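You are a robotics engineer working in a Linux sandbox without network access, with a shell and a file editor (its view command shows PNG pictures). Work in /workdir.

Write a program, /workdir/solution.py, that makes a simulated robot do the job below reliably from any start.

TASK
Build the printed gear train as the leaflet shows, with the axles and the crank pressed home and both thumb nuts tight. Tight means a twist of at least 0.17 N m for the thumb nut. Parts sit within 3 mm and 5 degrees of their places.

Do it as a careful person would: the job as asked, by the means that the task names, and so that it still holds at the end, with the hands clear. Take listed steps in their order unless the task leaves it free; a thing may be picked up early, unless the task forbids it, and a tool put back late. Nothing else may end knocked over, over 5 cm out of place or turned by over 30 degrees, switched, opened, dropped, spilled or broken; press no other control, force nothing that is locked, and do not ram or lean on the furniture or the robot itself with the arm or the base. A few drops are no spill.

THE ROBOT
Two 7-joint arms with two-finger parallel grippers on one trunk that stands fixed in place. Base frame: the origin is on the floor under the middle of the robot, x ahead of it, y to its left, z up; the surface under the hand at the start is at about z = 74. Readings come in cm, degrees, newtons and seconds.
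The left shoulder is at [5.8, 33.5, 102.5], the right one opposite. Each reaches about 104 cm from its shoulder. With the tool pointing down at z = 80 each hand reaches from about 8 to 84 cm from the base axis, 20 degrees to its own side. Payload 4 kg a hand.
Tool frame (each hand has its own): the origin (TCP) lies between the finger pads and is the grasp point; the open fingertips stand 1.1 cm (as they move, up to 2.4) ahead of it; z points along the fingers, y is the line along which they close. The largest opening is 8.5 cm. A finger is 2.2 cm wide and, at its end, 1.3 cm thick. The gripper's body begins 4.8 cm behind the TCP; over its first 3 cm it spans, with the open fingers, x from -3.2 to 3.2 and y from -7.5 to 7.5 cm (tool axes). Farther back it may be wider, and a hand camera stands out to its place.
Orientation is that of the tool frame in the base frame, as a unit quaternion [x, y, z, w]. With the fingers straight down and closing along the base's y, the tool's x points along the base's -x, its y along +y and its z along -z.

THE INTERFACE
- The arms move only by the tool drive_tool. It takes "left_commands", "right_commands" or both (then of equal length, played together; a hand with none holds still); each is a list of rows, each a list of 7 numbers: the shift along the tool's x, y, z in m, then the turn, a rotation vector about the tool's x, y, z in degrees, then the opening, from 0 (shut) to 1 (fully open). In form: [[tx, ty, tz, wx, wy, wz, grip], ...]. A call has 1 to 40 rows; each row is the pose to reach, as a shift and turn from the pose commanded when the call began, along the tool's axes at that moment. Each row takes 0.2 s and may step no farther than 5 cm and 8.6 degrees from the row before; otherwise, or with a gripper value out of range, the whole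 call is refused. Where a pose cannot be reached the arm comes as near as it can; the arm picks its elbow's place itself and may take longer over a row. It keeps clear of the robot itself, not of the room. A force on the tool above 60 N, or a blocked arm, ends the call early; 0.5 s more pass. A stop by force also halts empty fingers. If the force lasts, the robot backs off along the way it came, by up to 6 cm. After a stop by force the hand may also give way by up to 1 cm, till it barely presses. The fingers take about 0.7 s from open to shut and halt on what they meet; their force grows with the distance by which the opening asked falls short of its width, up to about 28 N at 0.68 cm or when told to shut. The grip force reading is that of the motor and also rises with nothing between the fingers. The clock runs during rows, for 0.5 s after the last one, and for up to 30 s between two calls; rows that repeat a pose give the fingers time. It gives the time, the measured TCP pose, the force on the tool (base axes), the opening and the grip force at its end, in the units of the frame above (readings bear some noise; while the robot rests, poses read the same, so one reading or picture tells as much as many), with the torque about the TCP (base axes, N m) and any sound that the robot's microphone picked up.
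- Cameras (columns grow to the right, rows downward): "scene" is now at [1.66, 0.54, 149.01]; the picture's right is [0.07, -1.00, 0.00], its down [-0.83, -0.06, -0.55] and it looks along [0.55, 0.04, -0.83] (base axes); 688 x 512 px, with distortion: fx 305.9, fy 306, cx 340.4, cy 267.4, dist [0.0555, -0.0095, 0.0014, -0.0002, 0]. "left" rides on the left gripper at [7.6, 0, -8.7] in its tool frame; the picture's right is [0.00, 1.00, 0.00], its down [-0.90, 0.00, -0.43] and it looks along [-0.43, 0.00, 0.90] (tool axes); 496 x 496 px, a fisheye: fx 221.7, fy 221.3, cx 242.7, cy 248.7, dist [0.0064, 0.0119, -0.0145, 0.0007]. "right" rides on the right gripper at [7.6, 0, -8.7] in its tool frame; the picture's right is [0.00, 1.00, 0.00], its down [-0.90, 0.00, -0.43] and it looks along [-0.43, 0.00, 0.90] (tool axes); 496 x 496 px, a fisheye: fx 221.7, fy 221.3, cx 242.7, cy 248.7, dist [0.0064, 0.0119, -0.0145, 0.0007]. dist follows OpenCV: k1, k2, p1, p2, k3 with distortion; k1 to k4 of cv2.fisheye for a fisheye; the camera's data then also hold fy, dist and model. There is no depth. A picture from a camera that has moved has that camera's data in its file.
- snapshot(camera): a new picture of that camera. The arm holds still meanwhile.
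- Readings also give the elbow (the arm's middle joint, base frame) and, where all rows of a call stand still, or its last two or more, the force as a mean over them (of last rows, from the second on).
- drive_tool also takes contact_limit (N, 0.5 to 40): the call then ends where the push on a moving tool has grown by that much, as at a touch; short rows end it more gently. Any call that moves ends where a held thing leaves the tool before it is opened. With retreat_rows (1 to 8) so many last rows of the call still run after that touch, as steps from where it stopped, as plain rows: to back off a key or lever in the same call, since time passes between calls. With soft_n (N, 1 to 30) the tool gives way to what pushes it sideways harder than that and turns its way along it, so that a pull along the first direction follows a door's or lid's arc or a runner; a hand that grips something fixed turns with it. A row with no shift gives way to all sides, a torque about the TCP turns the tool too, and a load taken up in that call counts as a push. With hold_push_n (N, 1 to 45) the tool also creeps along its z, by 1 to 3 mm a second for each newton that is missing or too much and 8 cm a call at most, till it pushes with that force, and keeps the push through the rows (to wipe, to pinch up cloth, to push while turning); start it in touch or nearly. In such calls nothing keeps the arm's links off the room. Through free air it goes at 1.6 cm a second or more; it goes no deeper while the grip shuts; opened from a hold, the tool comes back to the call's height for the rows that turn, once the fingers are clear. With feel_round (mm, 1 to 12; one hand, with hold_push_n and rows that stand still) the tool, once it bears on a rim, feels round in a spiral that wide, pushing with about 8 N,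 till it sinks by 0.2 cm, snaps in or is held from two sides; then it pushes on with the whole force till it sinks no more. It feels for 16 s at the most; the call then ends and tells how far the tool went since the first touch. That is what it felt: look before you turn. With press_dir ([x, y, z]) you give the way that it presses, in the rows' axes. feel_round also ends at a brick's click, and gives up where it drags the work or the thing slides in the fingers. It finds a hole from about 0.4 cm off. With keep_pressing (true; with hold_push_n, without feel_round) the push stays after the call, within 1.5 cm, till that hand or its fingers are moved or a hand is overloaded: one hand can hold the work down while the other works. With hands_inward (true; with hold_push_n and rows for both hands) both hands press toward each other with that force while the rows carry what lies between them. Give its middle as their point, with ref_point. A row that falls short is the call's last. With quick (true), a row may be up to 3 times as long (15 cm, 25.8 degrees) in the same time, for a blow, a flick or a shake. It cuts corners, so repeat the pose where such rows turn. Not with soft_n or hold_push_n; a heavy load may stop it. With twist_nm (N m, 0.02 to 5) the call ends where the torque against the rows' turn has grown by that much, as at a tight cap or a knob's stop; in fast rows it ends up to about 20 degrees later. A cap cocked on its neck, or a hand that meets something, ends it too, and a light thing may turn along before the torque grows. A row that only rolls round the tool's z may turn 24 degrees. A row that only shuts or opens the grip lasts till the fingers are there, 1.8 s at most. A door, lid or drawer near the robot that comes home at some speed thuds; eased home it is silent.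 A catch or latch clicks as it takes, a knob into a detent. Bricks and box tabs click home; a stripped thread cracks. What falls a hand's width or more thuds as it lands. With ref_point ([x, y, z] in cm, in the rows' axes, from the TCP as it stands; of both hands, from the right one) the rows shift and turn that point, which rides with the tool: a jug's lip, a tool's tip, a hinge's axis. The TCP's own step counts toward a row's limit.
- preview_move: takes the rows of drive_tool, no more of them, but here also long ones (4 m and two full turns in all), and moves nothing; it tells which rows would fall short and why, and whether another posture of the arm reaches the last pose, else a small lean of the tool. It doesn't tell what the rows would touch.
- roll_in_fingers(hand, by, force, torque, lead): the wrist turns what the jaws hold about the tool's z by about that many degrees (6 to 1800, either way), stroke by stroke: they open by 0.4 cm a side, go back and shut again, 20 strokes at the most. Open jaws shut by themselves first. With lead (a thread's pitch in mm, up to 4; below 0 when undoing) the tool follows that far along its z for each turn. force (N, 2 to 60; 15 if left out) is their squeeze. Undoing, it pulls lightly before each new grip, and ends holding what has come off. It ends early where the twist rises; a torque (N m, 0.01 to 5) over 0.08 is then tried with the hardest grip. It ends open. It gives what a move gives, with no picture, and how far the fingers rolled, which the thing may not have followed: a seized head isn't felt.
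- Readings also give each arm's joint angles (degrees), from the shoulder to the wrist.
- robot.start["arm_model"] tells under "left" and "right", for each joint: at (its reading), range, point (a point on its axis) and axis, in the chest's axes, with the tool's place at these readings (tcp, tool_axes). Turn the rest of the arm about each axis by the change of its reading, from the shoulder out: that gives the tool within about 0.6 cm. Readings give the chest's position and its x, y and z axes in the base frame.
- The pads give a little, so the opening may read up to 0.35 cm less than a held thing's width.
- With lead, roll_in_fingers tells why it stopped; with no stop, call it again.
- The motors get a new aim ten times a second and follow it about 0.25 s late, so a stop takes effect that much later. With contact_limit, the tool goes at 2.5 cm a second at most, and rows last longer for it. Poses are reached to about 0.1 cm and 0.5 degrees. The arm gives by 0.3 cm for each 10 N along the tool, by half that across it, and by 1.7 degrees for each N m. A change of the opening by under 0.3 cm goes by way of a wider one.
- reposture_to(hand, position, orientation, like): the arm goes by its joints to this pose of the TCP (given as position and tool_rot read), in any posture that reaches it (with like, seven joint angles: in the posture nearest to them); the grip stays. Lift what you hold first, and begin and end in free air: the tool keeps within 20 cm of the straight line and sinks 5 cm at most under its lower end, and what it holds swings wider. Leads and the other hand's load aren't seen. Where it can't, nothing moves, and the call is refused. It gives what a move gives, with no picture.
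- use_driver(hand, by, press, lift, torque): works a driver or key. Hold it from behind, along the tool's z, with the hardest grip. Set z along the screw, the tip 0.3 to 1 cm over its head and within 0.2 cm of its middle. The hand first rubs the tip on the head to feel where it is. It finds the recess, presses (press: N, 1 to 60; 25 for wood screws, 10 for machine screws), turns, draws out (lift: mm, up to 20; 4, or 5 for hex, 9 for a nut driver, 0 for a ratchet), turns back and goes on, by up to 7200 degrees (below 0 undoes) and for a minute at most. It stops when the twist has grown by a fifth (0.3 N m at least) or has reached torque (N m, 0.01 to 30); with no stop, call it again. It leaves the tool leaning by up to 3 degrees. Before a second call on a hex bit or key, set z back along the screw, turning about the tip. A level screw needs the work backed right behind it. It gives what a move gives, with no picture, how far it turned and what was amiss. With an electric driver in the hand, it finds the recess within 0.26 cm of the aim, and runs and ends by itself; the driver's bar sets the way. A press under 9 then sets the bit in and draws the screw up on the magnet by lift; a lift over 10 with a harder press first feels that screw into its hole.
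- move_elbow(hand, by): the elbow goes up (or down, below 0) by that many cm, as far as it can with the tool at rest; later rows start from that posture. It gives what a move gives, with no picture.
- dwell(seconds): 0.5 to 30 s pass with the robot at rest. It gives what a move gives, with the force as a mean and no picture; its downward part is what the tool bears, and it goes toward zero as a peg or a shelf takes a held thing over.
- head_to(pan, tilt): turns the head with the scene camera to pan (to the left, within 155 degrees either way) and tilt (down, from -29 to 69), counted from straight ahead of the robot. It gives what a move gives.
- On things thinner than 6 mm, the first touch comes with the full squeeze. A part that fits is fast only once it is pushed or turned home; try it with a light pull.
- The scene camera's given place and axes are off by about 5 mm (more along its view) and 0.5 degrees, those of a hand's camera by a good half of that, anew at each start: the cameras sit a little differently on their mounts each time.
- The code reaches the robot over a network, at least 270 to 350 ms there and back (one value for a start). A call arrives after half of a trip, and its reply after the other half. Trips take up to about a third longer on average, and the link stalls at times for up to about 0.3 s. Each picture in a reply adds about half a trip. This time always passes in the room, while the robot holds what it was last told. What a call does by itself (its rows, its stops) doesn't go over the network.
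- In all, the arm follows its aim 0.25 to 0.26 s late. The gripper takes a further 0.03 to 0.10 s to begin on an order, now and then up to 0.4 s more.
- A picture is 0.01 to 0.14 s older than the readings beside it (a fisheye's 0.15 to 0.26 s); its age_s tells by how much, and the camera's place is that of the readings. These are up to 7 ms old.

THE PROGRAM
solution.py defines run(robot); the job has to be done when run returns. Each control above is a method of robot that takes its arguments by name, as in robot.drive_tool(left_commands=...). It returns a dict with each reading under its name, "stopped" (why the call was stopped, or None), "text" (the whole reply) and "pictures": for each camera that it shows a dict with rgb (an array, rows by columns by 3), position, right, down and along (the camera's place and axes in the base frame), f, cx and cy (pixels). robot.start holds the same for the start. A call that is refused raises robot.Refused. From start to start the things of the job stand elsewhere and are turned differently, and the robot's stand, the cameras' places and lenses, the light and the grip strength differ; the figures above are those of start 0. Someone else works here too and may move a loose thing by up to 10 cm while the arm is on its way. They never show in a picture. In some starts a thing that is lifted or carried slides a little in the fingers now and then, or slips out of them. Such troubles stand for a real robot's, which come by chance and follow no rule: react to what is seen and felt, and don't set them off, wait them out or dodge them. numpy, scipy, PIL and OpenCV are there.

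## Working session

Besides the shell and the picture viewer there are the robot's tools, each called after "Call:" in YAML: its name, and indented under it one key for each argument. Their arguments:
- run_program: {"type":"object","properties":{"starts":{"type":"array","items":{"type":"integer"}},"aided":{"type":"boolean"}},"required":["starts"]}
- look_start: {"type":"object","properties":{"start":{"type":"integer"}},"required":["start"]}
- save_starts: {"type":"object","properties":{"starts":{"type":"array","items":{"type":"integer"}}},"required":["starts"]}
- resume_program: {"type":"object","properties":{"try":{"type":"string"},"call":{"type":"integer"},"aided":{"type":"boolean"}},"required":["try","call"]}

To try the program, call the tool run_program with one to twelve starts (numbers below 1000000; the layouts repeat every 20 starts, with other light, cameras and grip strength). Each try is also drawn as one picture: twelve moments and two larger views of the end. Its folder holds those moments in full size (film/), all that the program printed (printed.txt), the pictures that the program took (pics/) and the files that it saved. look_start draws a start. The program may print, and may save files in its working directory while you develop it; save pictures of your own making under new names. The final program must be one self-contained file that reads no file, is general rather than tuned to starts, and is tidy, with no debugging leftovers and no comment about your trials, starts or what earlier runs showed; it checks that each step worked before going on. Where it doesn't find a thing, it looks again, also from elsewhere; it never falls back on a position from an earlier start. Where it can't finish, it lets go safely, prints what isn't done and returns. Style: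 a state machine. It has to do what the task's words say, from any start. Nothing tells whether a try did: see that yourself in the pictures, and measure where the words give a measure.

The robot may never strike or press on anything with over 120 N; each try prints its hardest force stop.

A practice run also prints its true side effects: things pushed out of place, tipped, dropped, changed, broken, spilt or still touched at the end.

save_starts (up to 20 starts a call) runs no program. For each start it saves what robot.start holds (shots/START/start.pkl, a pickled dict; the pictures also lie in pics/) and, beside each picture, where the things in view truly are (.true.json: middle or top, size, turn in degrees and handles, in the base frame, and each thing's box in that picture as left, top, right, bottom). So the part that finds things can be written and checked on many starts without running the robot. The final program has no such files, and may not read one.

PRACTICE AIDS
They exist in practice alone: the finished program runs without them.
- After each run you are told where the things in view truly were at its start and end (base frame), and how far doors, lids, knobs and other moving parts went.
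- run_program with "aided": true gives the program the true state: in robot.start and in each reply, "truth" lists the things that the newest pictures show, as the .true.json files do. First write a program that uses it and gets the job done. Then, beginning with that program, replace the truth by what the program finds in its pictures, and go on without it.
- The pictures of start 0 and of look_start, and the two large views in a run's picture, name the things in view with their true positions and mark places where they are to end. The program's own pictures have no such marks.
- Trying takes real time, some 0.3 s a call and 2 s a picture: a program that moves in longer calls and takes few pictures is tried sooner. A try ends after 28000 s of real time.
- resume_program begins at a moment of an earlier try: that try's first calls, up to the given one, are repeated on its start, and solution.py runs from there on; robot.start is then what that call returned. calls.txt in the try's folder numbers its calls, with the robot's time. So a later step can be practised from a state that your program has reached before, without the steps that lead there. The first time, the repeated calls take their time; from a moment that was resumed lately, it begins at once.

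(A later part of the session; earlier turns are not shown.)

```bash
cd /workdir; cat src/40_bench.py
```

```text
def slab(x0, x1, y0, y1, height):
    return box((x0, y0, 0), (x1, y1, height), (7, 2, 2))


class Bench:
    """What is known of the things on the table."""

    BASE = [slab(-13.7, 13.7, -4.2, 4.2, 1.0), slab(-13.2, 13.2, -3.0, 3.0, PLATE),
            *(rod(0.3, 0, STUD_TOP, x) for x in STUD_X)]
    RACK = [slab(-16.7, 16.7, -7.5, 1.9, 0.5), slab(-14.8, 3.2, -6.3, -3.9, 1.5),
            *(rod(radius, 0, 1.9, x) - [0, 5, 0] for x, radius in ((5.0, 0.3), (9.0, 0.3), (13.3, 0.7)))]
    RACK_HOLES = [(x, -5.1, 0.5) for x in (-13.0, -9.4, -5.8, -2.2, 1.4)]
    BASE_RIM = Rim(26.4, 6.0, PLATE, [(x, 0.39) for x in AXLE_X])
    RACK_RIM = Rim(33.4, 9.4, 0.5, [])
    BRIDGE_RIM = Rim(26.2, 2.2, 0.8, [(AXLE_X[0], 0.74), *((x, 0.43) for x in AXLE_X[1:]), *((x, 0.34) for x in STUD_X)])
    LEANS = {"spacer": [(90, 0)], "pillar": [(90, 0)], "nut": [(90, 0)], "pinion": [(98, 0)],
             "gear": [(180, 0), (141, 0), (90, 0)], "crank": [(28, 0), (90, 82), (90, -82), (153, 180)]}

    def __init__(self):
        self.parts = parts_in_order()
        self.grid = Grid(0.3, (12.0, -63.0), (90.0, 63.0))
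        self.base = self.rack = None
        self.dismissed = []
        self.clutter = np.zeros(self.grid.shape, np.float32)
        self.bare = np.zeros(self.grid.shape, bool)

    def of_kind(self, kind):
        return [part for part in self.parts if part.kind == kind]

    def where(self, part):
        return self.base * part.seat if part.fitted or part.entered else part.pose

    def solids(self, but=()):
        """All known things as convex solids in the base frame."""
        things = [(self.base, self.BASE), (self.rack, self.RACK)]
        things += [(self.where(part), part.solids) for part in self.parts if part not in but]
        return [pose(solid) for pose, solids in things if pose is not None for solid in solids]

    def assembly(self):
        return [self.where(part)(solid) for part in self.parts if part.fitted for solid in part.solids]

    def find_base(self, views):
        """Looks for the white plate, or the bridge on it: anywhere at first, later only where it can have been pushed to."""
        bridge = self.of_kind("bridge")[0]
        within = self.base is None or np.linalg.norm(self.grid.xy - self.base.p[:2], axis=-1) < 12
        level, shade, width = (bridge.seat.p[2] + 0.8, bridge_paint, 2.2) if bridge.fitted else (PLATE, whiteness, 6.0)
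        score, xy, yaw = self.grid.find_bar(self.grid.top_view(views, TABLE + level, shade), 26.3, width, within)
        if score < (0.2 if self.base is None else 0.08):
            raise Lost("the base is not in view")
        ends = [Pose(at(xy, TABLE), spin(yaw + turn)) for turn in (0, 180)]
        if self.base is None:
            red = self.grid.top_view(views, TABLE + PLATE, lambda colours: paint(colours, "red"))
            mark = box((-8.5, -2.8, 0), (-6.5, -1.2, 0), 7)
            return max(ends, key=lambda pose: red[self.grid.index(pose(mark))].sum())
        return min(ends, key=lambda pose: abs(wrap(pose.yaw - self.base.yaw)))

    def follow_base(self, views, guesses=()):
        """Measures anew where the base stands, for it slides easily: by its plate, or by the bridge once that is on."""
        bridge = self.of_kind("bridge")[0]
        rim, shade, seat = self.BRIDGE_RIM, orangeness, bridge.seat
        if not bridge.fitted:
            rim, shade, seat = self.BASE_RIM, brightness, Pose((0, 0, 0))
            views = [view.without(self.assembly()) for view in views]
        pose, agreeing = rim.fit(views, self.base * seat, shade, [X, Y, YAW], (0.25, 0.12, 0.1), [0.06, 0.06, 0.2])
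        for guess in (self.base, *guesses):
            moved, count = rim.fit(views, guess * seat, shade, [X, Y, YAW], (1.0, 0.6, 0.3, 0.15, 0.1), [0.5, 0.5, 2.0])
            if count > 1.25 * agreeing + 5:
                pose, agreeing = moved, count
        if agreeing < 10:
            raise Lost("the base is not where it was")
        self.base = pose * seat.inverse()
        return agreeing

    def find_loose(self, views):
        """Finds the parts that are not fitted yet, and what else is on the table."""
        loose = [part for part in self.parts if not part.fitted and not part.entered]
        bridge = self.of_kind("bridge")[0]
        if bridge in loose:
            bridge.pose = self.find_bridge(views)
        self.follow_rack(views)
        for axle, hole in zip(self.of_kind("axle"), self.RACK_HOLES):
            if axle in loose and not axle.handled:
                axle.pose = Pose(self.rack(hole))
        self.search([part for part in loose if part.kind in self.LEANS or part.kind == "axle" and part.handled], views)
        for kind in ("pillar", "nut"):
            self.share([part for part in loose if part.kind == kind and not part.handled])
        self.map_clutter(views)

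    def follow_rack(self, views):
        """The rack is first found by the bridge that lies on it, and later by its own edges."""
        bridge, middle = self.of_kind("bridge")[0], Pose((0, -2.8, 0))
        if self.rack is None and bridge.pose is None:
            raise Lost("the rack is not in view")
        if self.rack is None:
            self.rack = Pose(at(bridge.pose.p, TABLE), spin(bridge.pose.yaw))
            return
        near = nearest_views(views, self.rack.p, 6)
        pose, agreeing = self.RACK_RIM.fit(near, self.rack * middle, orangeness, [X, Y, YAW], (2.0, 1.2, 0.6, 0.3, 0.15))
        if agreeing > 80:
            self.rack = pose * middle.inverse()

    def share(self, twins):
        """Of parts that are alike, each goes to the seat nearer to it."""
        def length(poses):
            return sum(np.sum((pose.p - self.base(twin.seat.p)) ** 2) for twin, pose in zip(twins, poses))

        if all(twin.pose for twin in twins):
            for twin, pose in zip(twins, min(permutations([twin.pose for twin in twins]), key=length)):
                twin.pose = pose

    def find_bridge(self, views):
        """The bridge lies on its rack, unless it has fallen."""
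        bridge, found = self.of_kind("bridge")[0], []
        for height in (1.5, 0.0, 4.0, 7.0) if bridge.handled else (1.5,):
            score, xy, yaw = self.grid.find_bar(self.grid.top_view(views, TABLE + height + 0.8, bridge_paint), 26.2, 2.2)
            found.append((score, Pose(at(xy, TABLE + height), spin(yaw))))
        score, pose = max(found, key=lambda bar: bar[0])
        return self.measure_bridge(nearest_views(views, pose.p, 6), pose) if score > 0.3 else None

    def measure_bridge(self, views, pose):
        """The bridge's pose, with the big hole at its proper end."""
        bridge, freedoms = self.of_kind("bridge")[0], [X, Y, Z, YAW]
        if bridge.handled:
            freedoms += [ROLL, PITCH]
            pose = fit_outline(views, bridge, pose, [X, Y, Z, YAW, np.r_[0, 0, 0, pose.r.apply([0, 1, 0])]], reach=2.0)[0]
        pose, agreeing = self.BRIDGE_RIM.fit(views, pose, orangeness, freedoms, (0.8, 0.4, 0.2, 0.1), 3.0 + 7 * bridge.handled)
        if agreeing < 30:
            raise Lost("the bridge is not where it was")
        ends, hole = [pose, pose * Pose((0, 0, 0), spin(180))], circle(0.58, 0.8, AXLE_X[0])[None]

        def redness(end):
            return np.mean([view.sample(view.project(end(hole)))[..., 0] for view in views if view.sees(end(hole)).all()] or [1.0])

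        return min(ends, key=redness)

    def in_hand(self, part, view, held):
        """How the part sits in the fingers, in which it may have slid."""
        if part.kind == "axle":
            return held
        x, y, z = view.tool.r.as_matrix().T
        if part.kind == "bridge":
            freedoms = [np.r_[x, 0, 0, 0], np.r_[y, 0, 0, 0], np.r_[0, 0, 0, y], np.r_[0, 0, 0, z]]
            return view.tool.inverse() * self.BRIDGE_RIM.fit([view], view.tool * held, orangeness, freedoms, (0.5, 0.25, 0.1), 1.0)[0]
        pose, overlaps = fit_outline([view], part, view.tool * held, [np.r_[x, 0, 0, 0]], reach=0.3)
        seen = view.tool.inverse() * pose
        return seen if overlaps[0] > 0.7 and np.linalg.norm(seen.p - held.p) > 0.15 else held

    def is_seated(self, part, view):
        """Whether the picture shows the part on its post and down on its seat."""
        seat = self.base * part.seat
        if part.kind == "bridge":
            pose, agreeing = self.BRIDGE_RIM.fit([view], seat, orangeness, [X, Y, Z, YAW], (0.6, 0.3, 0.1))
            self.last_check = (pose.p[2] - seat.p[2], agreeing)
            return agreeing > 20 and abs(pose.p[2] - seat.p[2]) < 0.3
        posts = [self.base(rod(0.4, part.seat.p[2] + part.height, AXLE_TOP, x)) for x in AXLE_X]
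        view = view.without(posts[1:] if part.entry == AXLE_TOP and part.kind != "pinion" else [])
        fits = [fit_outline([view], part, Pose(seat.p + UP * lift, seat.r), [Z], reach=0.4) for lift in (0, 1.5, 3.5)]
        pose, overlaps = max(fits, key=lambda fit: fit[1][0] - 0.02 * abs(fit[0].p[2] - seat.p[2]))
        self.last_check = (pose.p[2] - seat.p[2], overlaps[0])
        least, slack = (0.35, 1.6) if part.kind == "spacer" else (0.55, 0.5)
        return overlaps[0] > least and abs(pose.p[2] - seat.p[2]) < slack

    def unhidden(self, part, views, point):
        """The views without the fitted things that stand before this point or look like the part."""
        fitted = [other for other in self.parts if other.fitted]
        posts = [(x, STUD_TOP) for x in STUD_X] + [(other.seat.p[0], AXLE_TOP) for other in fitted if other.kind == "axle"]
        things = [(self.base(rod(0.3, z - 0.6, z, x)), "steel") for x, top in posts for z in np.arange(top, PLATE, -0.6)]
        things += [(self.where(other)(solid), other.colour) for other in fitted if other.kind != "axle" for solid in other.solids]
        return [view.without([solid for solid, colour in things if colour == part.colour
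                              or np.linalg.norm(solid.mean(0) - view.origin) < np.linalg.norm(point - view.origin) - 1.1])
                for view in views]

    def examine(self, part, views, point):
        """Like match, but next to a known thing the part may also rest on it and lean in any way."""
        def fitted(pose, freedoms, reach=0.5):
            pose, overlaps = fit_outline(views, part, pose, freedoms, reach=reach)
            return pose, float(np.mean(overlaps))

        views, support = self.unhidden(part, views, point), self.support(part)
        resting, overlap = self.match(part, views, point)
        if not support[self.grid.footprint(point + circle(part.radius))].any():
            return resting, overlap
        point = fitted(Pose(point - part.middle), [X, Y, Z], 1.5)[0](part.middle)
        starts = [Pose(point - turn.apply(part.middle), turn) for turn in all_turns(part)]
        patches = [Patch(view, part.colour, point + box(-np.ones(3), np.ones(3)) * part.radius, 0.5) for view in views]
        starts.sort(key=lambda pose: -sum(patch.overlap(part.painted, pose) for patch in patches))
        fits = [fitted(pose, [X, Y, Z, ROLL, PITCH, YAW], 0.7) for pose in [resting] + starts[:3 if part.round else 8]]
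        free, best = max(fits, key=lambda fit: fit[1])
        free = self.right_way_up(part, views, free)
        if free.tilt < 12:
            upright = fitted(Pose(free.p, spin(free.yaw)), [X, Y, Z] + [YAW] * (not part.round), 0.3)
            free, best = upright if upright[1] > best - 0.02 else (free, best)
        points = free(part.points)
        borne = -0.15 < (points[:, 2] - TABLE).min() and (points[:, 2] - TABLE - support[self.grid.index(points)]).min() < 0.6
        flat = self.grid.footprint(resting(part.points))
        possible = (self.heights([part], False)[flat] > 0).mean() < 0.3 and (part.reversible or resting.axis @ free.axis > -0.5)
        return (resting, overlap) if not borne or (possible and overlap > best - 0.03) else (free, best)

    @staticmethod
    def right_way_up(part, views, pose):
        """Settles what the outline leaves open. A gear's upper side bears a pointer or a small wheel; the other is plain."""
        if part.kind != "gear":
            return pose * Pose(2 * part.middle, OVER) if part.reversible and pose.tilt > 90 else pose
        rings, vote = np.array([circle(radius, 0.4, 0, 60) for radius in (1.15, 1.4, 1.65)]), 0.0
        for view in views:
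            toward = view.origin - pose.p
            front = pose.axis @ toward / np.linalg.norm(toward)
            points = pose(rings + 0.4 * np.sign(front) * UP)
            shades = brightness(view.sample(view.project(points)))[view.sees(points)]
            if len(shades) > 90:
                low, middle, high = np.percentile(shades, [3, 50, 97])
                vote += front * abs(front) * np.clip((high - low) / middle - 0.35, -0.2, 0.2)
        return pose if vote >= 0 else pose * Pose(0.8 * UP, OVER)

    def match(self, part, views, xy, reach=0.8):
        """The resting pose near xy that explains the pictures best, and how well."""
        def fitted(rotations, freedoms):
            poses = [part.resting(xy, rotation) for rotation in rotations]
            if len(poses) > 1:
                patches = [Patch(view, part.colour, np.vstack([pose(part.points) for pose in poses]), 0.5) for view in views]
                poses.sort(key=lambda pose: -sum(patch.overlap(part.painted, pose) for patch in patches))
            fits = [fit_outline(views, part, pose, freedoms, reach=reach) for pose in poses[:2]]
            return max(((pose, float(np.mean(overlaps))) for pose, overlaps in fits), key=lambda fit: fit[1])

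        turns = [spin(yaw) for yaw in range(0, 360, 30)]
        best = fitted(turns[:1], [X, Y]) if part.round else fitted(turns, [X, Y, YAW])
        xy = best[0](part.middle)
        for lean in self.LEANS[part.kind] if 0.25 < best[1] < 0.88 else []:
            other = fitted([turn * Rot.from_euler("YZ", lean, degrees=True) for turn in turns], [X, Y, YAW])
            best = other if other[1] > best[1] + 0.04 else best
        return best

    def search(self, parts, views):
        """Gives each of the parts the blob of its colour that matches it best, or no pose at all."""
        taken = [part.pose.p for part in self.parts if part not in parts and part.pose is not None and not part.fitted]
        found, matches = {}, []
        for part in parts:
            shape = (part.kind, part.colour, part.handled)
            if shape not in found:
                found[shape] = self.candidates(part, views)
            matches += [(score - self.doubt(part, pose(part.middle)), part, pose) for pose, score in found[shape] if score > 0.48]
        for part in parts:
            part.pose = None
        for score, part, pose in sorted(matches, key=lambda match: -match[0]):
            if part.pose is None and all(np.linalg.norm(pose(part.middle)[:2] - p[:2]) > 1.3 for p in taken):
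                part.pose, part.score = pose, score
                taken.append(pose(part.middle))

    def candidates(self, part, views):
        """Poses and overlaps for the blobs of a part's colour. One that has been handled may have fallen onto something."""
        grid, found = self.grid, []
        if part.kind == "axle":
            wide = part.pose is None or any(kind == "axle" for kind, _ in self.dismissed)
            offsets = [0] + list(circle(14, count=4)) * wide
            return [match for offset in offsets for match in self.stray_axles(part, views, part.last_place + offset, 11)]
        alike = [self.where(other)(solid) for other in self.parts if other.fitted and other.colour == part.colour for solid in other.solids]
        views = [view.without(alike) for view in views]
        paints = [paint(view.balanced(), part.colour) for view in views]
        support = self.support(part)
        for height in (0.6, 2.4, 4.2, 6.0, 7.5) if part.handled else (0.6,):
            level = grid.level(TABLE + height)
            seen = [view.sees(level) for view in views]
            votes = sum(view.sample(view.project(level), image) * s for view, image, s in zip(views, paints, seen))
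            for xy in grid.spots((votes / np.maximum(sum(seen), 1)).astype(np.float32), max(1.0, float(part.points[0, 0]))):
                point = at(xy, TABLE + height)
                showing = nearest_views(views, point, 4 if part.handled else 3)
                if showing and (height < 1 or support[grid.index(point)] > height - 2.5):
                    near = part.handled and (part.pose is None or np.linalg.norm(xy - part.last_place[:2]) < 15)
                    found += [self.examine(part, showing, point)] if near else [self.match(part, showing, point)] * (height < 1)
        return found

    def stray_axles(self, part, views, point, reach):
        """Poses and scores for an axle that has fallen near this point: it may lie, lean or stand."""
        def floor(points):
            return TABLE + heights[self.grid.index(points)]

        others = [self.where(other)(other.points) for other in self.of_kind("axle") if other is not part and self.where(other)]
        posts = others + [self.base(rod(0.3, PLATE, STUD_TOP, x)) for x in STUD_X]
        views = [view.without(posts) for view in nearest_views(views, point, 8)]
        if not views:
            return []
        heights, holes, found = self.heights([part], False), self.rack(self.RACK_HOLES), []
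        xy = Grid(0.35, point[:2] - reach, point[:2] + reach).xy.reshape(-1, 2)
        for score, ends in Shafts(views, point).search(np.column_stack([xy, floor(xy) + 0.4])):
            line = np.linspace(*sorted(ends, key=lambda end: end[2]), 25)
            lowest, run = floor(line) + 0.4, np.linalg.norm((line - line[0])[:, :2], axis=1) + 1e-6
            under = np.where(lowest < line[:, 2] + 0.25, lowest, TABLE + 0.4)
            start = under[1:3].min() if under[1:3].min() > line[0, 2] - 0.6 else line[0, 2] - 0.1
            resting = np.column_stack([line[:, :2], start + run * max(0.0, ((under - start) / run)[10:].max())])
            propped = abs(resting[-1, 2] - line[-1, 2]) < 1.4 and abs(resting[12, 2] - line[12, 2]) < 0.6
            if (line[:, 2] - lowest).min() < 0.7 and (line[:, 2] - lowest)[2:-2].min() > -0.6:
                foot, tip = (resting if propped else line)[[0, -1]]
                found.append((Pose(foot, swing(UP, tip - foot)), score / (1.4 if propped else 2)))
        for level in TABLE + np.array([0.0, 0.5, 1.0, 1.5, PLATE]):
            for top, contrast in axle_tops(views, at(point, level + part.height), reach, 0.3):
                foot = at(top, level)
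                if abs(floor(foot) - level) < 0.1 or np.linalg.norm(holes - foot, axis=1).min() < 0.45:
                    found.append((Pose(foot), 1.2 * contrast))
        return found

    def doubt(self, part, point):
        """What speaks against a thing at this point being the part: its distance, and earlier closer looks."""
        dismissals = sum(kind == part.kind and np.linalg.norm(place[:2] - point[:2]) < 1.5 for kind, place in self.dismissed)
        distance = np.linalg.norm(point - self.base.p)
        return 0.002 * distance + 0.01 * max(0.0, distance - 45) + 0.2 * dismissals

    def map_clutter(self, views):
        """Whatever is neither bare table nor a known thing is taken to be the higher the wider it is."""
        known = self.solids()
        odd = self.grid.top_view([view.without(known) for view in views], TABLE + 0.3, oddness) > 0.5
        odd = cv2.morphologyEx(odd.astype(np.uint8), cv2.MORPH_OPEN, np.ones((2, 2), np.uint8))
        odd = cv2.morphologyEx(odd, cv2.MORPH_CLOSE, cv2.getStructuringElement(cv2.MORPH_ELLIPSE, (11, 11)))
        pieces = cv2.connectedComponents(odd)[1]
        floor = np.isin(pieces, pieces[0]) & (odd > 0) & (self.grid.xy[..., 0] < self.base.p[0])
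        width = cv2.distanceTransform(odd, cv2.DIST_L2, 3) * self.grid.cell
        self.clutter = np.where((odd > 0) & ~floor, np.maximum(1.5, 2.2 * width), 0).astype(np.float32)
        for part in self.parts:
            if part.pose is not None and not part.fitted and part.kind != "bridge":
                own = self.grid.footprint(part.pose(part.points)).astype(np.uint8)
                self.clutter[cv2.dilate(own, cv2.getStructuringElement(cv2.MORPH_ELLIPSE, (11, 11))) > 0] = 0
        self.bare = odd == 0

    def support(self, part):
        """How high the known things stand that the part could rest on, at or close to each cell."""
        return cv2.dilate(self.heights([part], False), np.ones((7, 7), np.uint8))

    def heights(self, but=(), clutter=True):
        """How high things stand above each cell of the table."""
        heights = self.clutter * np.float32(clutter)
        for solid in self.solids(but):
            cells = self.grid.footprint(solid)
            heights[cells] = np.maximum(heights[cells], solid[:, 2].max() - TABLE)
        return heights


def all_turns(part):
    """Orientations spread over all the ways in which a part can lie."""
    rings = [(0, 1), (30, 6), (60, 10), (90, 12)] + [(120, 10), (150, 6), (180, 1)] * (not part.reversible)
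    return [Rot.from_euler("ZYZ", [360 * i / count, tilt, roll], degrees=True)
            for tilt, count in rings for i in range(count) for roll in ([0] if part.round else range(0, 360, 45))]


def nearest_views(views, point, count=3):
    """The views that show a point from nearest and most steeply."""
    showing = [view for view in views if view.sees(point + box((-2, -2, 0), (2, 2, 3))).all()]
    return sorted(showing, key=lambda view: np.linalg.norm((view.origin - point) * [1, 1, 0.4]))[:count]
```

```bash
cd /workdir; cat src/50_hand.py src/60_plan.py; cat src/dev_common.py src/dev_inj.py src/dev_run.py; cat lg.sh
```

```text
class Hand:
    """One arm. Rows are relative to the commanded pose, so that pose is tracked here as aim and turn."""

    FULL_OPENING = 8.6
    UPPER_ARM, FOREARM, WRIST_TO_TCP = 42.1, 31.4, 31.0
    PARKED_JOINTS = [-50.0, 26.0, -47.0, 95.0, 20.0, 68.0, 133.0]

    def __init__(self, robot, name):
        self.robot, self.name, self.reply = robot, name, robot.start
        self.side = 1 if name == "left" else -1
        self.shoulder = np.add(robot.start["chest position"], robot.start["arm_model"][name]["point"][1])
        self.parking = Pose((46, self.side * 46, 98), facing(self.side * 45))
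        self.aim, self.turn, self.opening = self.position, self.rotation, self.width
        self.mount, self.bias = np.zeros(6), np.zeros(3)
        self.holding = self.tugged = False
        self.beyond_reach = []

    def reading(self, key):
        return np.array(self.reply[f"{self.name}_{key}"], float)

    position = property(lambda self: self.reading("position"))
    rotation = property(lambda self: Rot.from_quat(self.reading("tool_rot")))
    pose = property(lambda self: Pose(self.position, self.rotation))
    commanded = property(lambda self: Pose(self.aim, self.turn))
    force = property(lambda self: self.reading("contact_force"))
    moment = property(lambda self: self.reading("moment"))
    snapped = property(lambda self: "snap" in self.reply["text"])
    width = property(lambda self: float(self.reading("gripper_width")))

    def look(self):
        return View(self.robot.snapshot(camera=self.name)["pictures"][self.name], self)

    def split(self, rotation):
        """An orientation as its lean and its yaw, the yaw counted the way that the wrist can roll."""
        lean = swing(-UP, rotation.apply(UP))
        yaw = bearing((lean.inv() * rotation).apply([-1, 0, 0]))
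        return lean.as_rotvec(), self.side * ((self.side * yaw + 35) % 360 - 35)

    def strain(self, pose):
        """0 for an easy pose, more near the arm's limits, infinite beyond them."""
        wrist = pose.p - self.WRIST_TO_TCP * pose.axis
        span = wrist - self.shoulder
        length, across = np.linalg.norm(span), max(-self.side * pose.p[1], -self.side * wrist[1])
        if not 26.8 < length < 72.4 or across > 24:
            return np.inf
        if any(np.linalg.norm(pose.p - other.p) < 3 and (pose.r * other.r.inv()).magnitude() < 0.2 for other in self.beyond_reach):
            return np.inf
        upward = UP - span * span[2] / length ** 2
        bend = np.arccos((length ** 2 + self.FOREARM ** 2 - self.UPPER_ARM ** 2) / (2 * length * self.FOREARM))
        forearm = span / length * np.cos(bend) - upward / np.linalg.norm(upward) * np.sin(bend)
        roll = self.side * (self.split(pose.r)[1] - 0.6 * bearing(span))
        if forearm @ pose.axis < np.cos(np.radians(111)) or not -5 < roll < 290:
            return np.inf
        return max(0, length - 66) / 3 + max(0, 31 - length) / 2 + max(0, across) / 15 + abs(roll - 100) / 100

    def steps(self, start, goal, pace):
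        """Poses along a straight line, each within a row's limits of the one before."""
        (lean0, yaw0), (lean1, yaw1) = self.split(start.r), self.split(goal.r)
        degrees = abs(yaw1 - yaw0) + np.degrees(np.linalg.norm(lean1 - lean0))
        count = int(max(1, np.ceil(np.linalg.norm(goal.p - start.p) / pace - 1e-6), np.ceil(degrees / 8.2)))
        return [Pose(start.p + (goal.p - start.p) * t,
                     Rot.from_rotvec(lean0 + (lean1 - lean0) * t) * facing(yaw0 + (yaw1 - yaw0) * t))
                for t in np.arange(1, count + 1) / count]

    def play(self, poses, **options):
        """Drives through the poses, in as many calls as it takes. Returns why it stopped, or None."""
        while poses:
            rows, back = [], self.turn.inv()
            for pose in poses[:40]:
                turn = (back * pose.r).as_rotvec(degrees=True)
                if np.linalg.norm(turn) > 170:
                    break
                rows.append([*(back.apply(pose.p - self.aim) / 100), *turn, min(1.0, self.opening / self.FULL_OPENING)])
            goal, poses = poses[len(rows) - 1], poses[len(rows):]
            self.reply = self.robot.drive_tool(**{f"{self.name}_commands": rows}, **options)
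            stopped, short = self.reply["stopped"], "out of reach" in self.reply["text"]
            if stopped or short or "hold_push_n" in options:
                self.adopt()
            else:
                self.track(goal)
            self.tugged |= self.force[2] < -4 or "heard: pop" in self.reply["text"]
            if self.holding and self.width < 0.3:
                self.holding = False
                raise Slipped(f"a part slipped out of the {self.name} hand")
            if stopped:
                return stopped
            if short and (np.linalg.norm(goal.p - self.aim) > 0.5 or (goal.r * self.turn.inv()).magnitude() > 0.04):
                self.beyond_reach.append((poses or [goal])[-1])
                raise OutOfReach(f"the {self.name} hand cannot reach its goal")
            if short and poses:
                poses = self.steps(self.commanded, poses[0], 4.5) + poses[1:]
        return None

    def adopt(self):
        """After a stop the commanded pose is where the tool is, and deeper by what the arm gives."""
        self.aim, self.turn = self.position - 0.05 * max(0.0, self.force[2]) * UP, self.rotation

    def track(self, goal):
        """In free air a part of the difference between the goal and the reading is put down to drift."""
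        self.aim, self.turn = goal.p, goal.r
        if np.linalg.norm(self.force) < 2.5:
            self.aim = self.aim + 0.45 * (self.position - self.aim)
            self.turn = Rot.from_rotvec(0.4 * (self.rotation * self.turn.inv()).as_rotvec()) * self.turn

    def follow(self, legs, **options):
        """Goes through (pose, cm a row) legs."""
        poses = [self.commanded]
        for goal, pace in legs:
            poses += self.steps(poses[-1], goal, pace)
        return self.play(poses[1:], **options)

    def travel(self, legs):
        """Like follow, through free air."""
        stopped = self.follow(legs)
        if stopped:
            raise Trouble(f"the {self.name} hand was stopped on its way: {stopped}")

    def shift(self, by, pace=1.0, **options):
        return self.follow([(Pose(self.aim + by, self.turn), pace)], **options)

    def stay(self, rows=2, **options):
        return self.play([self.commanded] * rows, **options)

    def settle(self, goal, within=0.1):
        """Corrects the last fraction of a millimetre."""
        for _ in range(3):
            if np.linalg.norm((self.position - goal.p) * [1, 1, 0.4]) < within and (goal.r * self.rotation.inv()).magnitude() < 0.007:
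                return
            self.follow([(goal, 1.0)])

    def set_opening(self, opening):
        self.opening, self.holding = opening, False
        self.stay()

    def roll(self, by, torque):
        """Screws on what is between the fingers and turns the open fingers back. Returns why it ended early, or None."""
        before, wrist = self.commanded, self.reading("joint angles")[-1]
        self.reply = self.robot.roll_in_fingers(hand=self.name, by=by, torque=torque, lead=1.0)
        stopped, rough = self.reply["stopped"], self.side * (self.reading("joint angles")[-1] - wrist)
        self.opening, self.holding = max(self.width, 3.5), False
        self.adopt()
        back = rough + wrap(before.yaw - self.commanded.yaw - rough)
        self.play([Pose(self.aim, spin(turn) * self.turn) for turn in np.linspace(0, back, int(abs(back) / 20) + 2)])
        return stopped

    def take_posture(self):
        """Brings the arm to its parking pose in its usual posture."""
        self.reply = self.robot.reposture_to(hand=self.name, position=list(self.parking.p),
                                             orientation=list(self.parking.r.as_quat()), like=self.PARKED_JOINTS)
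        self.adopt()


TRAVEL = TABLE + 12.0
GAP = 1.4
DETOUR = 8.0


@lru_cache(maxsize=None)
def gripper_points(width):
    return np.vstack([box(low, high, np.ceil(np.abs(np.subtract(high, low)) / spacing).astype(int) + 1)
                      for (low, high), spacing in zip(gripper_boxes(width), [0.7, 1.2, 1.5] * 2 + [2.0] * 3)])


def pitch_of(up):
    """How far the tool leans toward its camera's side from a direction given in its own axes."""
    return float(np.degrees(np.arctan2(-up[0], -up[2])))


class Grasp:
    """A way to take a part: with which hand and hold, where the tool goes, and how the part then sits in it.

    Set down with the tool at the pitch `release`, the part ends upright if `rights` and else as it lay."""

    def __init__(self, hand, part, hold, pose, tool):
        self.hand, self.hold, self.tool = hand, hold, tool
        self.held = tool.inverse() * pose
        self.pitch = pitch_of(self.held.axis)
        self.release = float(np.clip(self.pitch, -75, 45))
        self.tilt_left = abs(self.pitch - self.release)
        self.rights = self.tilt_left < (72 if part.kind == "gear" else 1) and abs(self.held.axis[1]) < 0.5
        if not self.rights:
            self.release = pitch_of(tool.r.inv().apply(UP))
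        self.direct, self.cost = False, 0.0


class Planner:
    """Chooses grasps, places and ways for one part by the arms' reach and by what stands in the way."""

    def __init__(self, bench, hands, part):
        self.bench, self.hands, self.part = bench, hands, part
        self.known, heights = bench.heights([part], False), bench.heights([part])
        self.near, self.wide = (cv2.dilate(heights, cv2.getStructuringElement(cv2.MORPH_ELLIPSE, (n, n))) for n in (3, 9))

    def overlap(self, heights, points):
        """How deep the points lie in the things on the table; below 0 where they are clear of them."""
        return float((TABLE + heights[self.bench.grid.index(points)] - points[:, 2]).max())

    def crowding(self, tool, opening):
        """0 where the gripper has room, about 1 where it is close to something, far more where it hits."""
        points = tool(gripper_points(round(opening, 1))) - 0.05 * UP
        hit, close, near = (np.clip(self.overlap(heights, points), 0, 3) for heights in (self.known, self.near, self.wide))
        return 40 * min(hit, 0.3) + 8 * close + near

    def way(self, hand, goal, held=None):
        """Legs to the goal: up, across and down. A part is carried slowly and no higher than need be."""
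        pace, body = 2.0 if held else 4.5, gripper_points(round(max(hand.opening, hand.width), 1))
        start = Pose(at(hand.aim, 0), hand.turn)
        poses = [start] + hand.steps(start, Pose(at(goal.p, 0), goal.r), pace)
        need = np.array([self.overlap(self.wide, pose(body)) + 1.2 for pose in poses])
        if held:
            need = np.maximum(need, [self.overlap(self.wide, (pose * held)(self.part.points)) + self.part.leeway for pose in poses])
        need = np.clip(maximum_filter1d(need, 3), TABLE if held else TRAVEL, TABLE + 28)
        need[[0, -1]] = np.maximum(need[[0, -1]], [hand.aim[2], goal.p[2]])
        levels = np.minimum(np.maximum.accumulate(need), np.maximum.accumulate(need[::-1])[::-1])
        legs = [(Pose(at(pose.p, level), pose.r), pace) for pose, level in zip(poses, levels)]
        rise, descent = [(legs[0][0], 2.0), legs[0]], [legs[-1], (goal, 2.0)]
        return rise * bool(levels[0] > hand.aim[2] + 0.3) + legs[1:] + descent[int(levels[-1] < goal.p[2] + 0.3):]

    def effort(self, hand, tool, hold):
        """The cost of going down to this pose."""
        strain = max(hand.strain(tool), hand.strain(Pose(at(tool.p, max(TRAVEL, tool.p[2])), tool.r)))
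        return strain if np.isinf(strain) else strain + self.crowding(tool, hold.width + GAP)

    def tool_on(self, pose, hold, rotation):
        """Where the tool, turned this way, holds the part without touching what that lies on."""
        pitch, tip, reach = pitch_of(rotation.inv().apply(pose.axis)), tip_length(hold.width), (hold.width + GAP) / 2 + 1.3
        if self.part.kind == "gear" and abs(pitch) > 45:
            pad, height = [0, 0, tip - 0.7], 0.4
        else:
            corner, depth = 0.75 * np.clip(pitch / 20, -1, 1), 0.6 * np.clip(abs(pitch) / 25 - 2, 0, 1)
            pad, height = [corner, 0, tip - depth], hold.height + (1.1 - abs(corner)) * abs(np.sin(np.radians(pitch)))
        tool = Pose(pose([hold.x, 0, height]) - rotation.apply(pad), rotation)
        tips = tool(box((-1.1, -reach, tip), (1.1, reach, tip), (2, 6, 1)))
        floor = np.minimum(TABLE + self.known[self.bench.grid.index(tips)], max(TABLE, pose(self.part.points)[:, 2].min()))
        return Pose(tool.p + UP * max(0.0, (floor + 0.14 - tips[:, 2]).max()), rotation)

    def orientations(self, pose):
        """Tool orientations whose fingers close square to the part's axis."""
        if pose.tilt < 30 or self.part.kind == "bridge":
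            return [pose.r * facing(yaw, pitch) for yaw in range(0, 360, 15) for pitch in (0, -15, 15, -30)]
        yaws = np.arange(0, 360, 30 if pose.tilt > 172 else 180) + bearing(pose.axis)
        return [facing(yaw, pitch) for yaw in yaws for pitch in (0, 16, 28, 40, 47, -20, -46, -65)]

    def crosswise(self, pose):
        """Holds across the part, each with the part's pose and the tool's. Some parts may count either end as their foot."""
        part, ends = self.part, [pose]
        if part.reversible and pose.tilt > 45:
            ends.append(pose * Pose(2 * part.middle, OVER))
        for end, hold in product(ends, part.holds[-1:] if part.kind == "gear" and pose.tilt > 45 else part.holds):
            for rotation in self.orientations(end):
                if abs((end.r.inv() * rotation).apply([0, 1, 0])[0]) <= np.sin(np.radians(hold.slack)) + 1e-6:
                    yield hold, end, self.tool_on(end, hold, rotation)

    def lengthwise(self, pose):
        """Holds by its two ends, for a part that lies along a wall."""
        part, level = self.part, at(pose.axis, 0)
        hold, depth = Hold(part.height, 0.0, for_fitting=False), min(0.6, part.points[0, 0] - 0.14)
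        for turn, yaw, aside in product((90, -90), (0, 6, -6, 12, -12), (0, 0.4, -0.4, 0.8, -0.8)):
            if part.reversible and pose.tilt > 65 and abs(yaw) / 12 + abs(aside) / 0.8 < 1.6:
                rotation = swing(level, pose.axis) * facing(bearing(level) + turn + yaw)
                yield hold, pose, Pose(pose(part.middle) - rotation.apply([aside, 0, tip_length(hold.width) - depth]), rotation)

    def grasps(self, pose):
        for (hold, end, tool), hand in product(chain(self.crosswise(pose), self.lengthwise(pose)), self.hands):
            effort = self.effort(hand, tool, hold)
            if np.isfinite(effort):
                grasp = Grasp(hand, self.part, hold, end, tool)
                grasp.cost = effort + abs(hold.x) / 2 + (180 - tool.tilt) / 20 + abs(grasp.release) / 30
                grasp.cost += grasp.tilt_left / 40 if grasp.rights else DETOUR
                yield grasp

    def over_seat(self, hand, held):
        """The cost and the tool's pose with the held part on its seat, the fingers closing across the base."""
        part, seat, options = self.part, self.bench.base * self.part.seat, []
        square = spin(-held.inverse().yaw if part.round else 0)
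        for turn in (0, 180, 20, -20, 160, 200) if part.round else (0,):
            tool = seat * Pose((0, 0, 0), spin(turn) * square) * held.inverse()
            above = Pose(tool.p + UP * (TABLE + STUD_TOP + part.leeway - seat.p[2]), tool.r)
            options.append((max(hand.strain(tool), hand.strain(above)) + 2 * (turn % 180 > 0), tool))
        return min(options, key=lambda option: option[0])

    def best_grasp(self, pose, tried=()):
        """The best grasp, where possible one from which the part can go straight to its seat."""
        grasps, best = list(self.grasps(pose)), None
        for grasp in grasps:
            grasp.cost += 3 * sum(grasp.hand is old.hand and grasp.hold == old.hold
                                  and (grasp.tool.r * old.tool.r.inv()).magnitude() < 0.4 for old in tried)
        for grasp in sorted(grasps, key=lambda grasp: grasp.cost):
            if best and grasp.cost > best.cost:
                break
            square = self.part.kind == "bridge" or grasp.hold.for_fitting and pose.tilt < 4 and abs(grasp.pitch) < 1
            fitting = self.over_seat(grasp.hand, grasp.held)[0] if square else np.inf
            grasp.direct = bool(np.isfinite(fitting))
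            grasp.cost += fitting if grasp.direct else DETOUR
            best = grasp if best is None or grasp.cost < best.cost else best
        return best

    def rest_for(self, grasp, held):
        """A free place where the held part can be set down so that it can be taken again in a better way."""
        bench, part, grid, hand = self.bench, self.part, self.bench.grid, grasp.hand
        free = bench.bare & (self.near == 0)
        room = cv2.distanceTransform(free.astype(np.uint8), cv2.DIST_L2, 3)[::7, ::7] * grid.cell
        places, seat = grid.xy[::7, ::7], bench.base(part.seat.p)
        cost = (np.linalg.norm(places - hand.aim[:2], axis=-1) + np.linalg.norm(places - seat[:2], axis=-1)) / 30
        cost += 0.5 * (7 - np.minimum(room - 0.5 * min(part.radius, 3), 7))
        usable = (room > 3) & (np.abs(places[..., 0] - bench.base.p[0] - 8) < 20)
        best = (np.inf, None)
        for xy, price in sorted(zip(places[usable], cost[usable]), key=lambda option: option[1])[:60]:
            if price + 3 + DETOUR * (not grasp.rights) > best[0]:
                break
            poses = [part.resting(xy, facing(yaw, grasp.release) * held.r) for yaw in range(0, 360, 30)]
            efforts = [self.effort(hand, pose * held.inverse(), grasp.hold)
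                       + 20 * (self.overlap(self.wide, pose(part.points)) > 0.1) for pose in poses]
            for effort, pose in sorted(zip(efforts, poses), key=lambda option: option[0])[:1 if part.round and grasp.rights else 5]:
                after = part.resting(xy, spin(pose.yaw)) if grasp.rights else pose
                again = self.best_grasp(after) if effort < 6 else None
                if again:
                    best = min(best, (price + effort + again.cost, pose), key=lambda option: option[0])
        if best[1] is None:
            raise Trouble(f"there is no free place for the {part.name}")
        return best[1]


import pickle as _pk, time as _tm, traceback as _tb
np.set_printoptions(precision=2, suppress=True, linewidth=200)
_LOG = open('log.txt', 'w'); _SH = open('shots.pks', 'wb'); _ST = dict(n=0, truth=[], last=None, tag='')
def log(*a): print(f"{(_ST['last'] or {}).get('time_s', 0):6.1f}", *a, file=_LOG, flush=True)
class Spy:
    def __init__(s, robot): s.r = robot; s.start = robot.start; s.Refused = robot.Refused; _ST['last'] = robot.start
    def __getattr__(s, name):
        f = getattr(s.r, name)
        def call(**kw):
            r = f(**kw)
            if name == 'snapshot':
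                cam = kw['camera']; p = dict(r['pictures'][cam]); l = _ST['last']
                p['rgb'] = cv2.imencode('.jpg', np.asarray(p['rgb']), [cv2.IMWRITE_JPEG_QUALITY, 96, cv2.IMWRITE_JPEG_SAMPLING_FACTOR, cv2.IMWRITE_JPEG_SAMPLING_FACTOR_444])[1]
                p.update(tag=_ST['tag'], hand=cam, truth=r.get('truth'), t=l['time_s'])
                if cam != 'scene': p.update(tcp=np.array(l[cam + '_position']), quat=l[cam + '_tool_rot'], width=l[cam + '_gripper_width'])
                _pk.dump(p, _SH); _SH.flush(); _ST['truth'] = r.get('truth') or []; log('snap', _ST['n'], cam, _ST['tag']); _ST['n'] += 1
                return r
            if 'time_s' not in r: return r
            _ST['last'] = r
            h = kw.get('hand') or ('left' if 'left_commands' in kw else 'right')
            ex = [l for l in r['text'].split('\n') if not l.startswith(('time_s', 'left_', 'right_', 'chest', 'head', 'stopped')) and 'joints allow' not in l]
            o = {k: v for k, v in kw.items() if 'commands' not in k and k not in ('hand', 'position', 'orientation', 'like')}
            log(' ', h[0], len(kw.get(h + '_commands', [])) or name, o or '', np.array(r[h + '_position']), 'F', np.array(r[h + '_contact_force']), 'M', np.array(r[h + '_moment']), 'w', r[h + '_gripper_width'], 'q', np.array(r[h + '_joint angles']).astype(int), r['stopped'] or '', ex or '')
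            return r
        return call
def _true_of(part, near):
    names = {'axle': 'steel axle', 'spacer': 'gear spacer', 'pinion': 'drive pinion', 'pillar': 'bridge pillar', 'bridge': 'gear bridge', 'gear': 'gear', 'nut': 'nut', 'crank': 'crank'}
    T = [t for t in _ST['truth'] if t['name'].endswith(names[part.kind])]
    return min(T, key=lambda t: np.linalg.norm(np.array(t['centre']) - near)) if T else None
def drive(job, state=None, surveys=6, limit=2500):
    state = state or job.prepare
    while state:
        _ST['tag'] = f"{state.__name__} {job.part.name if job.part else ''}"; c0 = _tm.process_time()
        log('==', _ST['tag']); name = state.__name__; job.bench.last_check = None
        try:
            state = state()
        except (Trouble, job.robot.Refused) as trouble:
            log('!! TROUBLE', type(trouble).__name__, trouble); print(f"{_ST['last']['time_s']:.0f}s {name}", end=' '); _ST['tag'] = 'recover'
            state = job.note(trouble)
            if job.surveys > surveys or _ST['last']['time_s'] > limit: state = job.give_up
        except Exception:
            log(_tb.format_exc()); print(_tb.format_exc()[-700:]); return
        p = job.part
        if name == 'survey':
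            log('  base', job.bench.base and (job.bench.base.p, round(job.bench.base.yaw, 2)), 'mounts', *[h.mount.round(3).tolist().__repr__().replace(',', '') for h in job.hands], job.hands[0].bias)
            for q in job.bench.parts:
                if not q.fitted and (q.kind != 'axle' or q.handled): log('  LOOSE', q.name, *([q.pose(q.middle), round(q.pose.tilt), round(q.pose.yaw), round(getattr(q, 'score', 0), 2)] if q.pose else ['-']))
        if (name.startswith('find_') or name.startswith('inspect')) and p.pose:
            t = _true_of(p, p.pose(p.middle)); log('  found', p.pose(p.middle), round(p.pose.tilt, 1), round(p.pose.yaw, 1), 'true', t and (t['centre'], t.get('tilt')))
        if name == 'tighten': log('  TWISTS', np.array(getattr(job, 'twists', [])))
        if name == 'check': log('  CHECK', p.name, job.bench.last_check and np.array(job.bench.last_check))
        if name in ('enter', 'lower', 'lay_bridge'): log('  GAP', name, p.name, round(job.gap(), 2))
        if name == 'pick' and job.grasp: log('  grasp', job.grasp.hand.name, tuple(job.grasp.hold), round(job.grasp.pitch), job.grasp.direct, round(job.grasp.cost, 1))
        if name == 'offer':
            T = [t for t in _ST['truth'] if t['name'].endswith('base')]
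            log('  base', job.bench.base.p, round(job.bench.base.yaw, 2), 'true', T and (T[0]['centre'], T[0].get('yaw')), 'held', job.held.p, job.held.r.as_rotvec(degrees=True), 'goal', job.goal.p)
        if _tm.process_time() - c0 > 2: log(f'  cpu {_tm.process_time() - c0:.1f}')
class Dropper(Spy):
    """Practice only: opens the fingers in mid-carry to rehearse the recovery."""
    share = None
    def drive_tool(s, **kw):
        call = Spy.__getattr__(s, 'drive_tool'); key = next(k for k in kw if 'commands' in k); rows = [list(r) for r in kw[key]]
        if s.share is None or not s.job.hand.holding or len(kw) > 1 or len(rows) < 6 or not _ST['tag'].startswith(('offer', 'set_down')): return call(**kw)
        k = int(2 + s.share * (len(rows) - 4)); s.share = None; log('INJECT row', k, 'of', len(rows)); print('INJ', s.job.part.name, end=' ')
        rows = (rows + [rows[-1]] * 3)[:k + 3]
        for i in range(k, k + 3): rows[i] = rows[i][:6] + [min(1.0, (s.job.hand.width + 0.9) / 8.6)]
        call(**{key: rows}); r = dict(call(**{key: [[0] * 7] * 2})); r['stopped'] = 'the held thing left the tool'
        return r
class J(Job):
    def choose(self):
        state = Job.choose(self)
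        if self.part.name in self.drops: self.drops.remove(self.part.name); self.robot.share = self.rng.uniform(0.15, 1)
        return state
def run(robot):
    spy = Dropper(robot); job = spy.job = J(spy); job.rng = rng = np.random.default_rng(int(abs(robot.start['pictures']['scene']['position'][0]) * 1e4) + int(robot.start['left_position'][0] * 100))
    names = [p.name for p in job.bench.parts]
    job.drops = [rng.choice(names[:5]), rng.choice(names[5:9]), rng.choice(names[9:13]), rng.choice(names[13:])]
    drive(job, surveys=14, limit=4200)
def run(robot):
    drive(Job(Spy(robot)), surveys=12, limit=4000)
#!/bin/bash
# lg.sh RUN [from-time] [to-time] [width]
d=$(ls -d runs/$1* | head -1)
sed -E "s/  +/ /g; s/\[ /[/g; s/ q \[[^]]*\]//; s/[a-z]* tool \(row[^)]*\): //; s/the force on the tool changed by as much as was asked[^[]*/TOUCH /; s/it sank and bears again[^[]*/SANK /; s/the (left|right) tool went since the first touch: //; s/'contact_limit'/cl/; s/'hold_push_n'/push/; s/'feel_round'/feel/" $d/log.txt | awk -v a=${2:-0} -v b=${3:-99999} '($1+0)>=a && ($1+0)<=b' | cut -c1-${4:-260}
```

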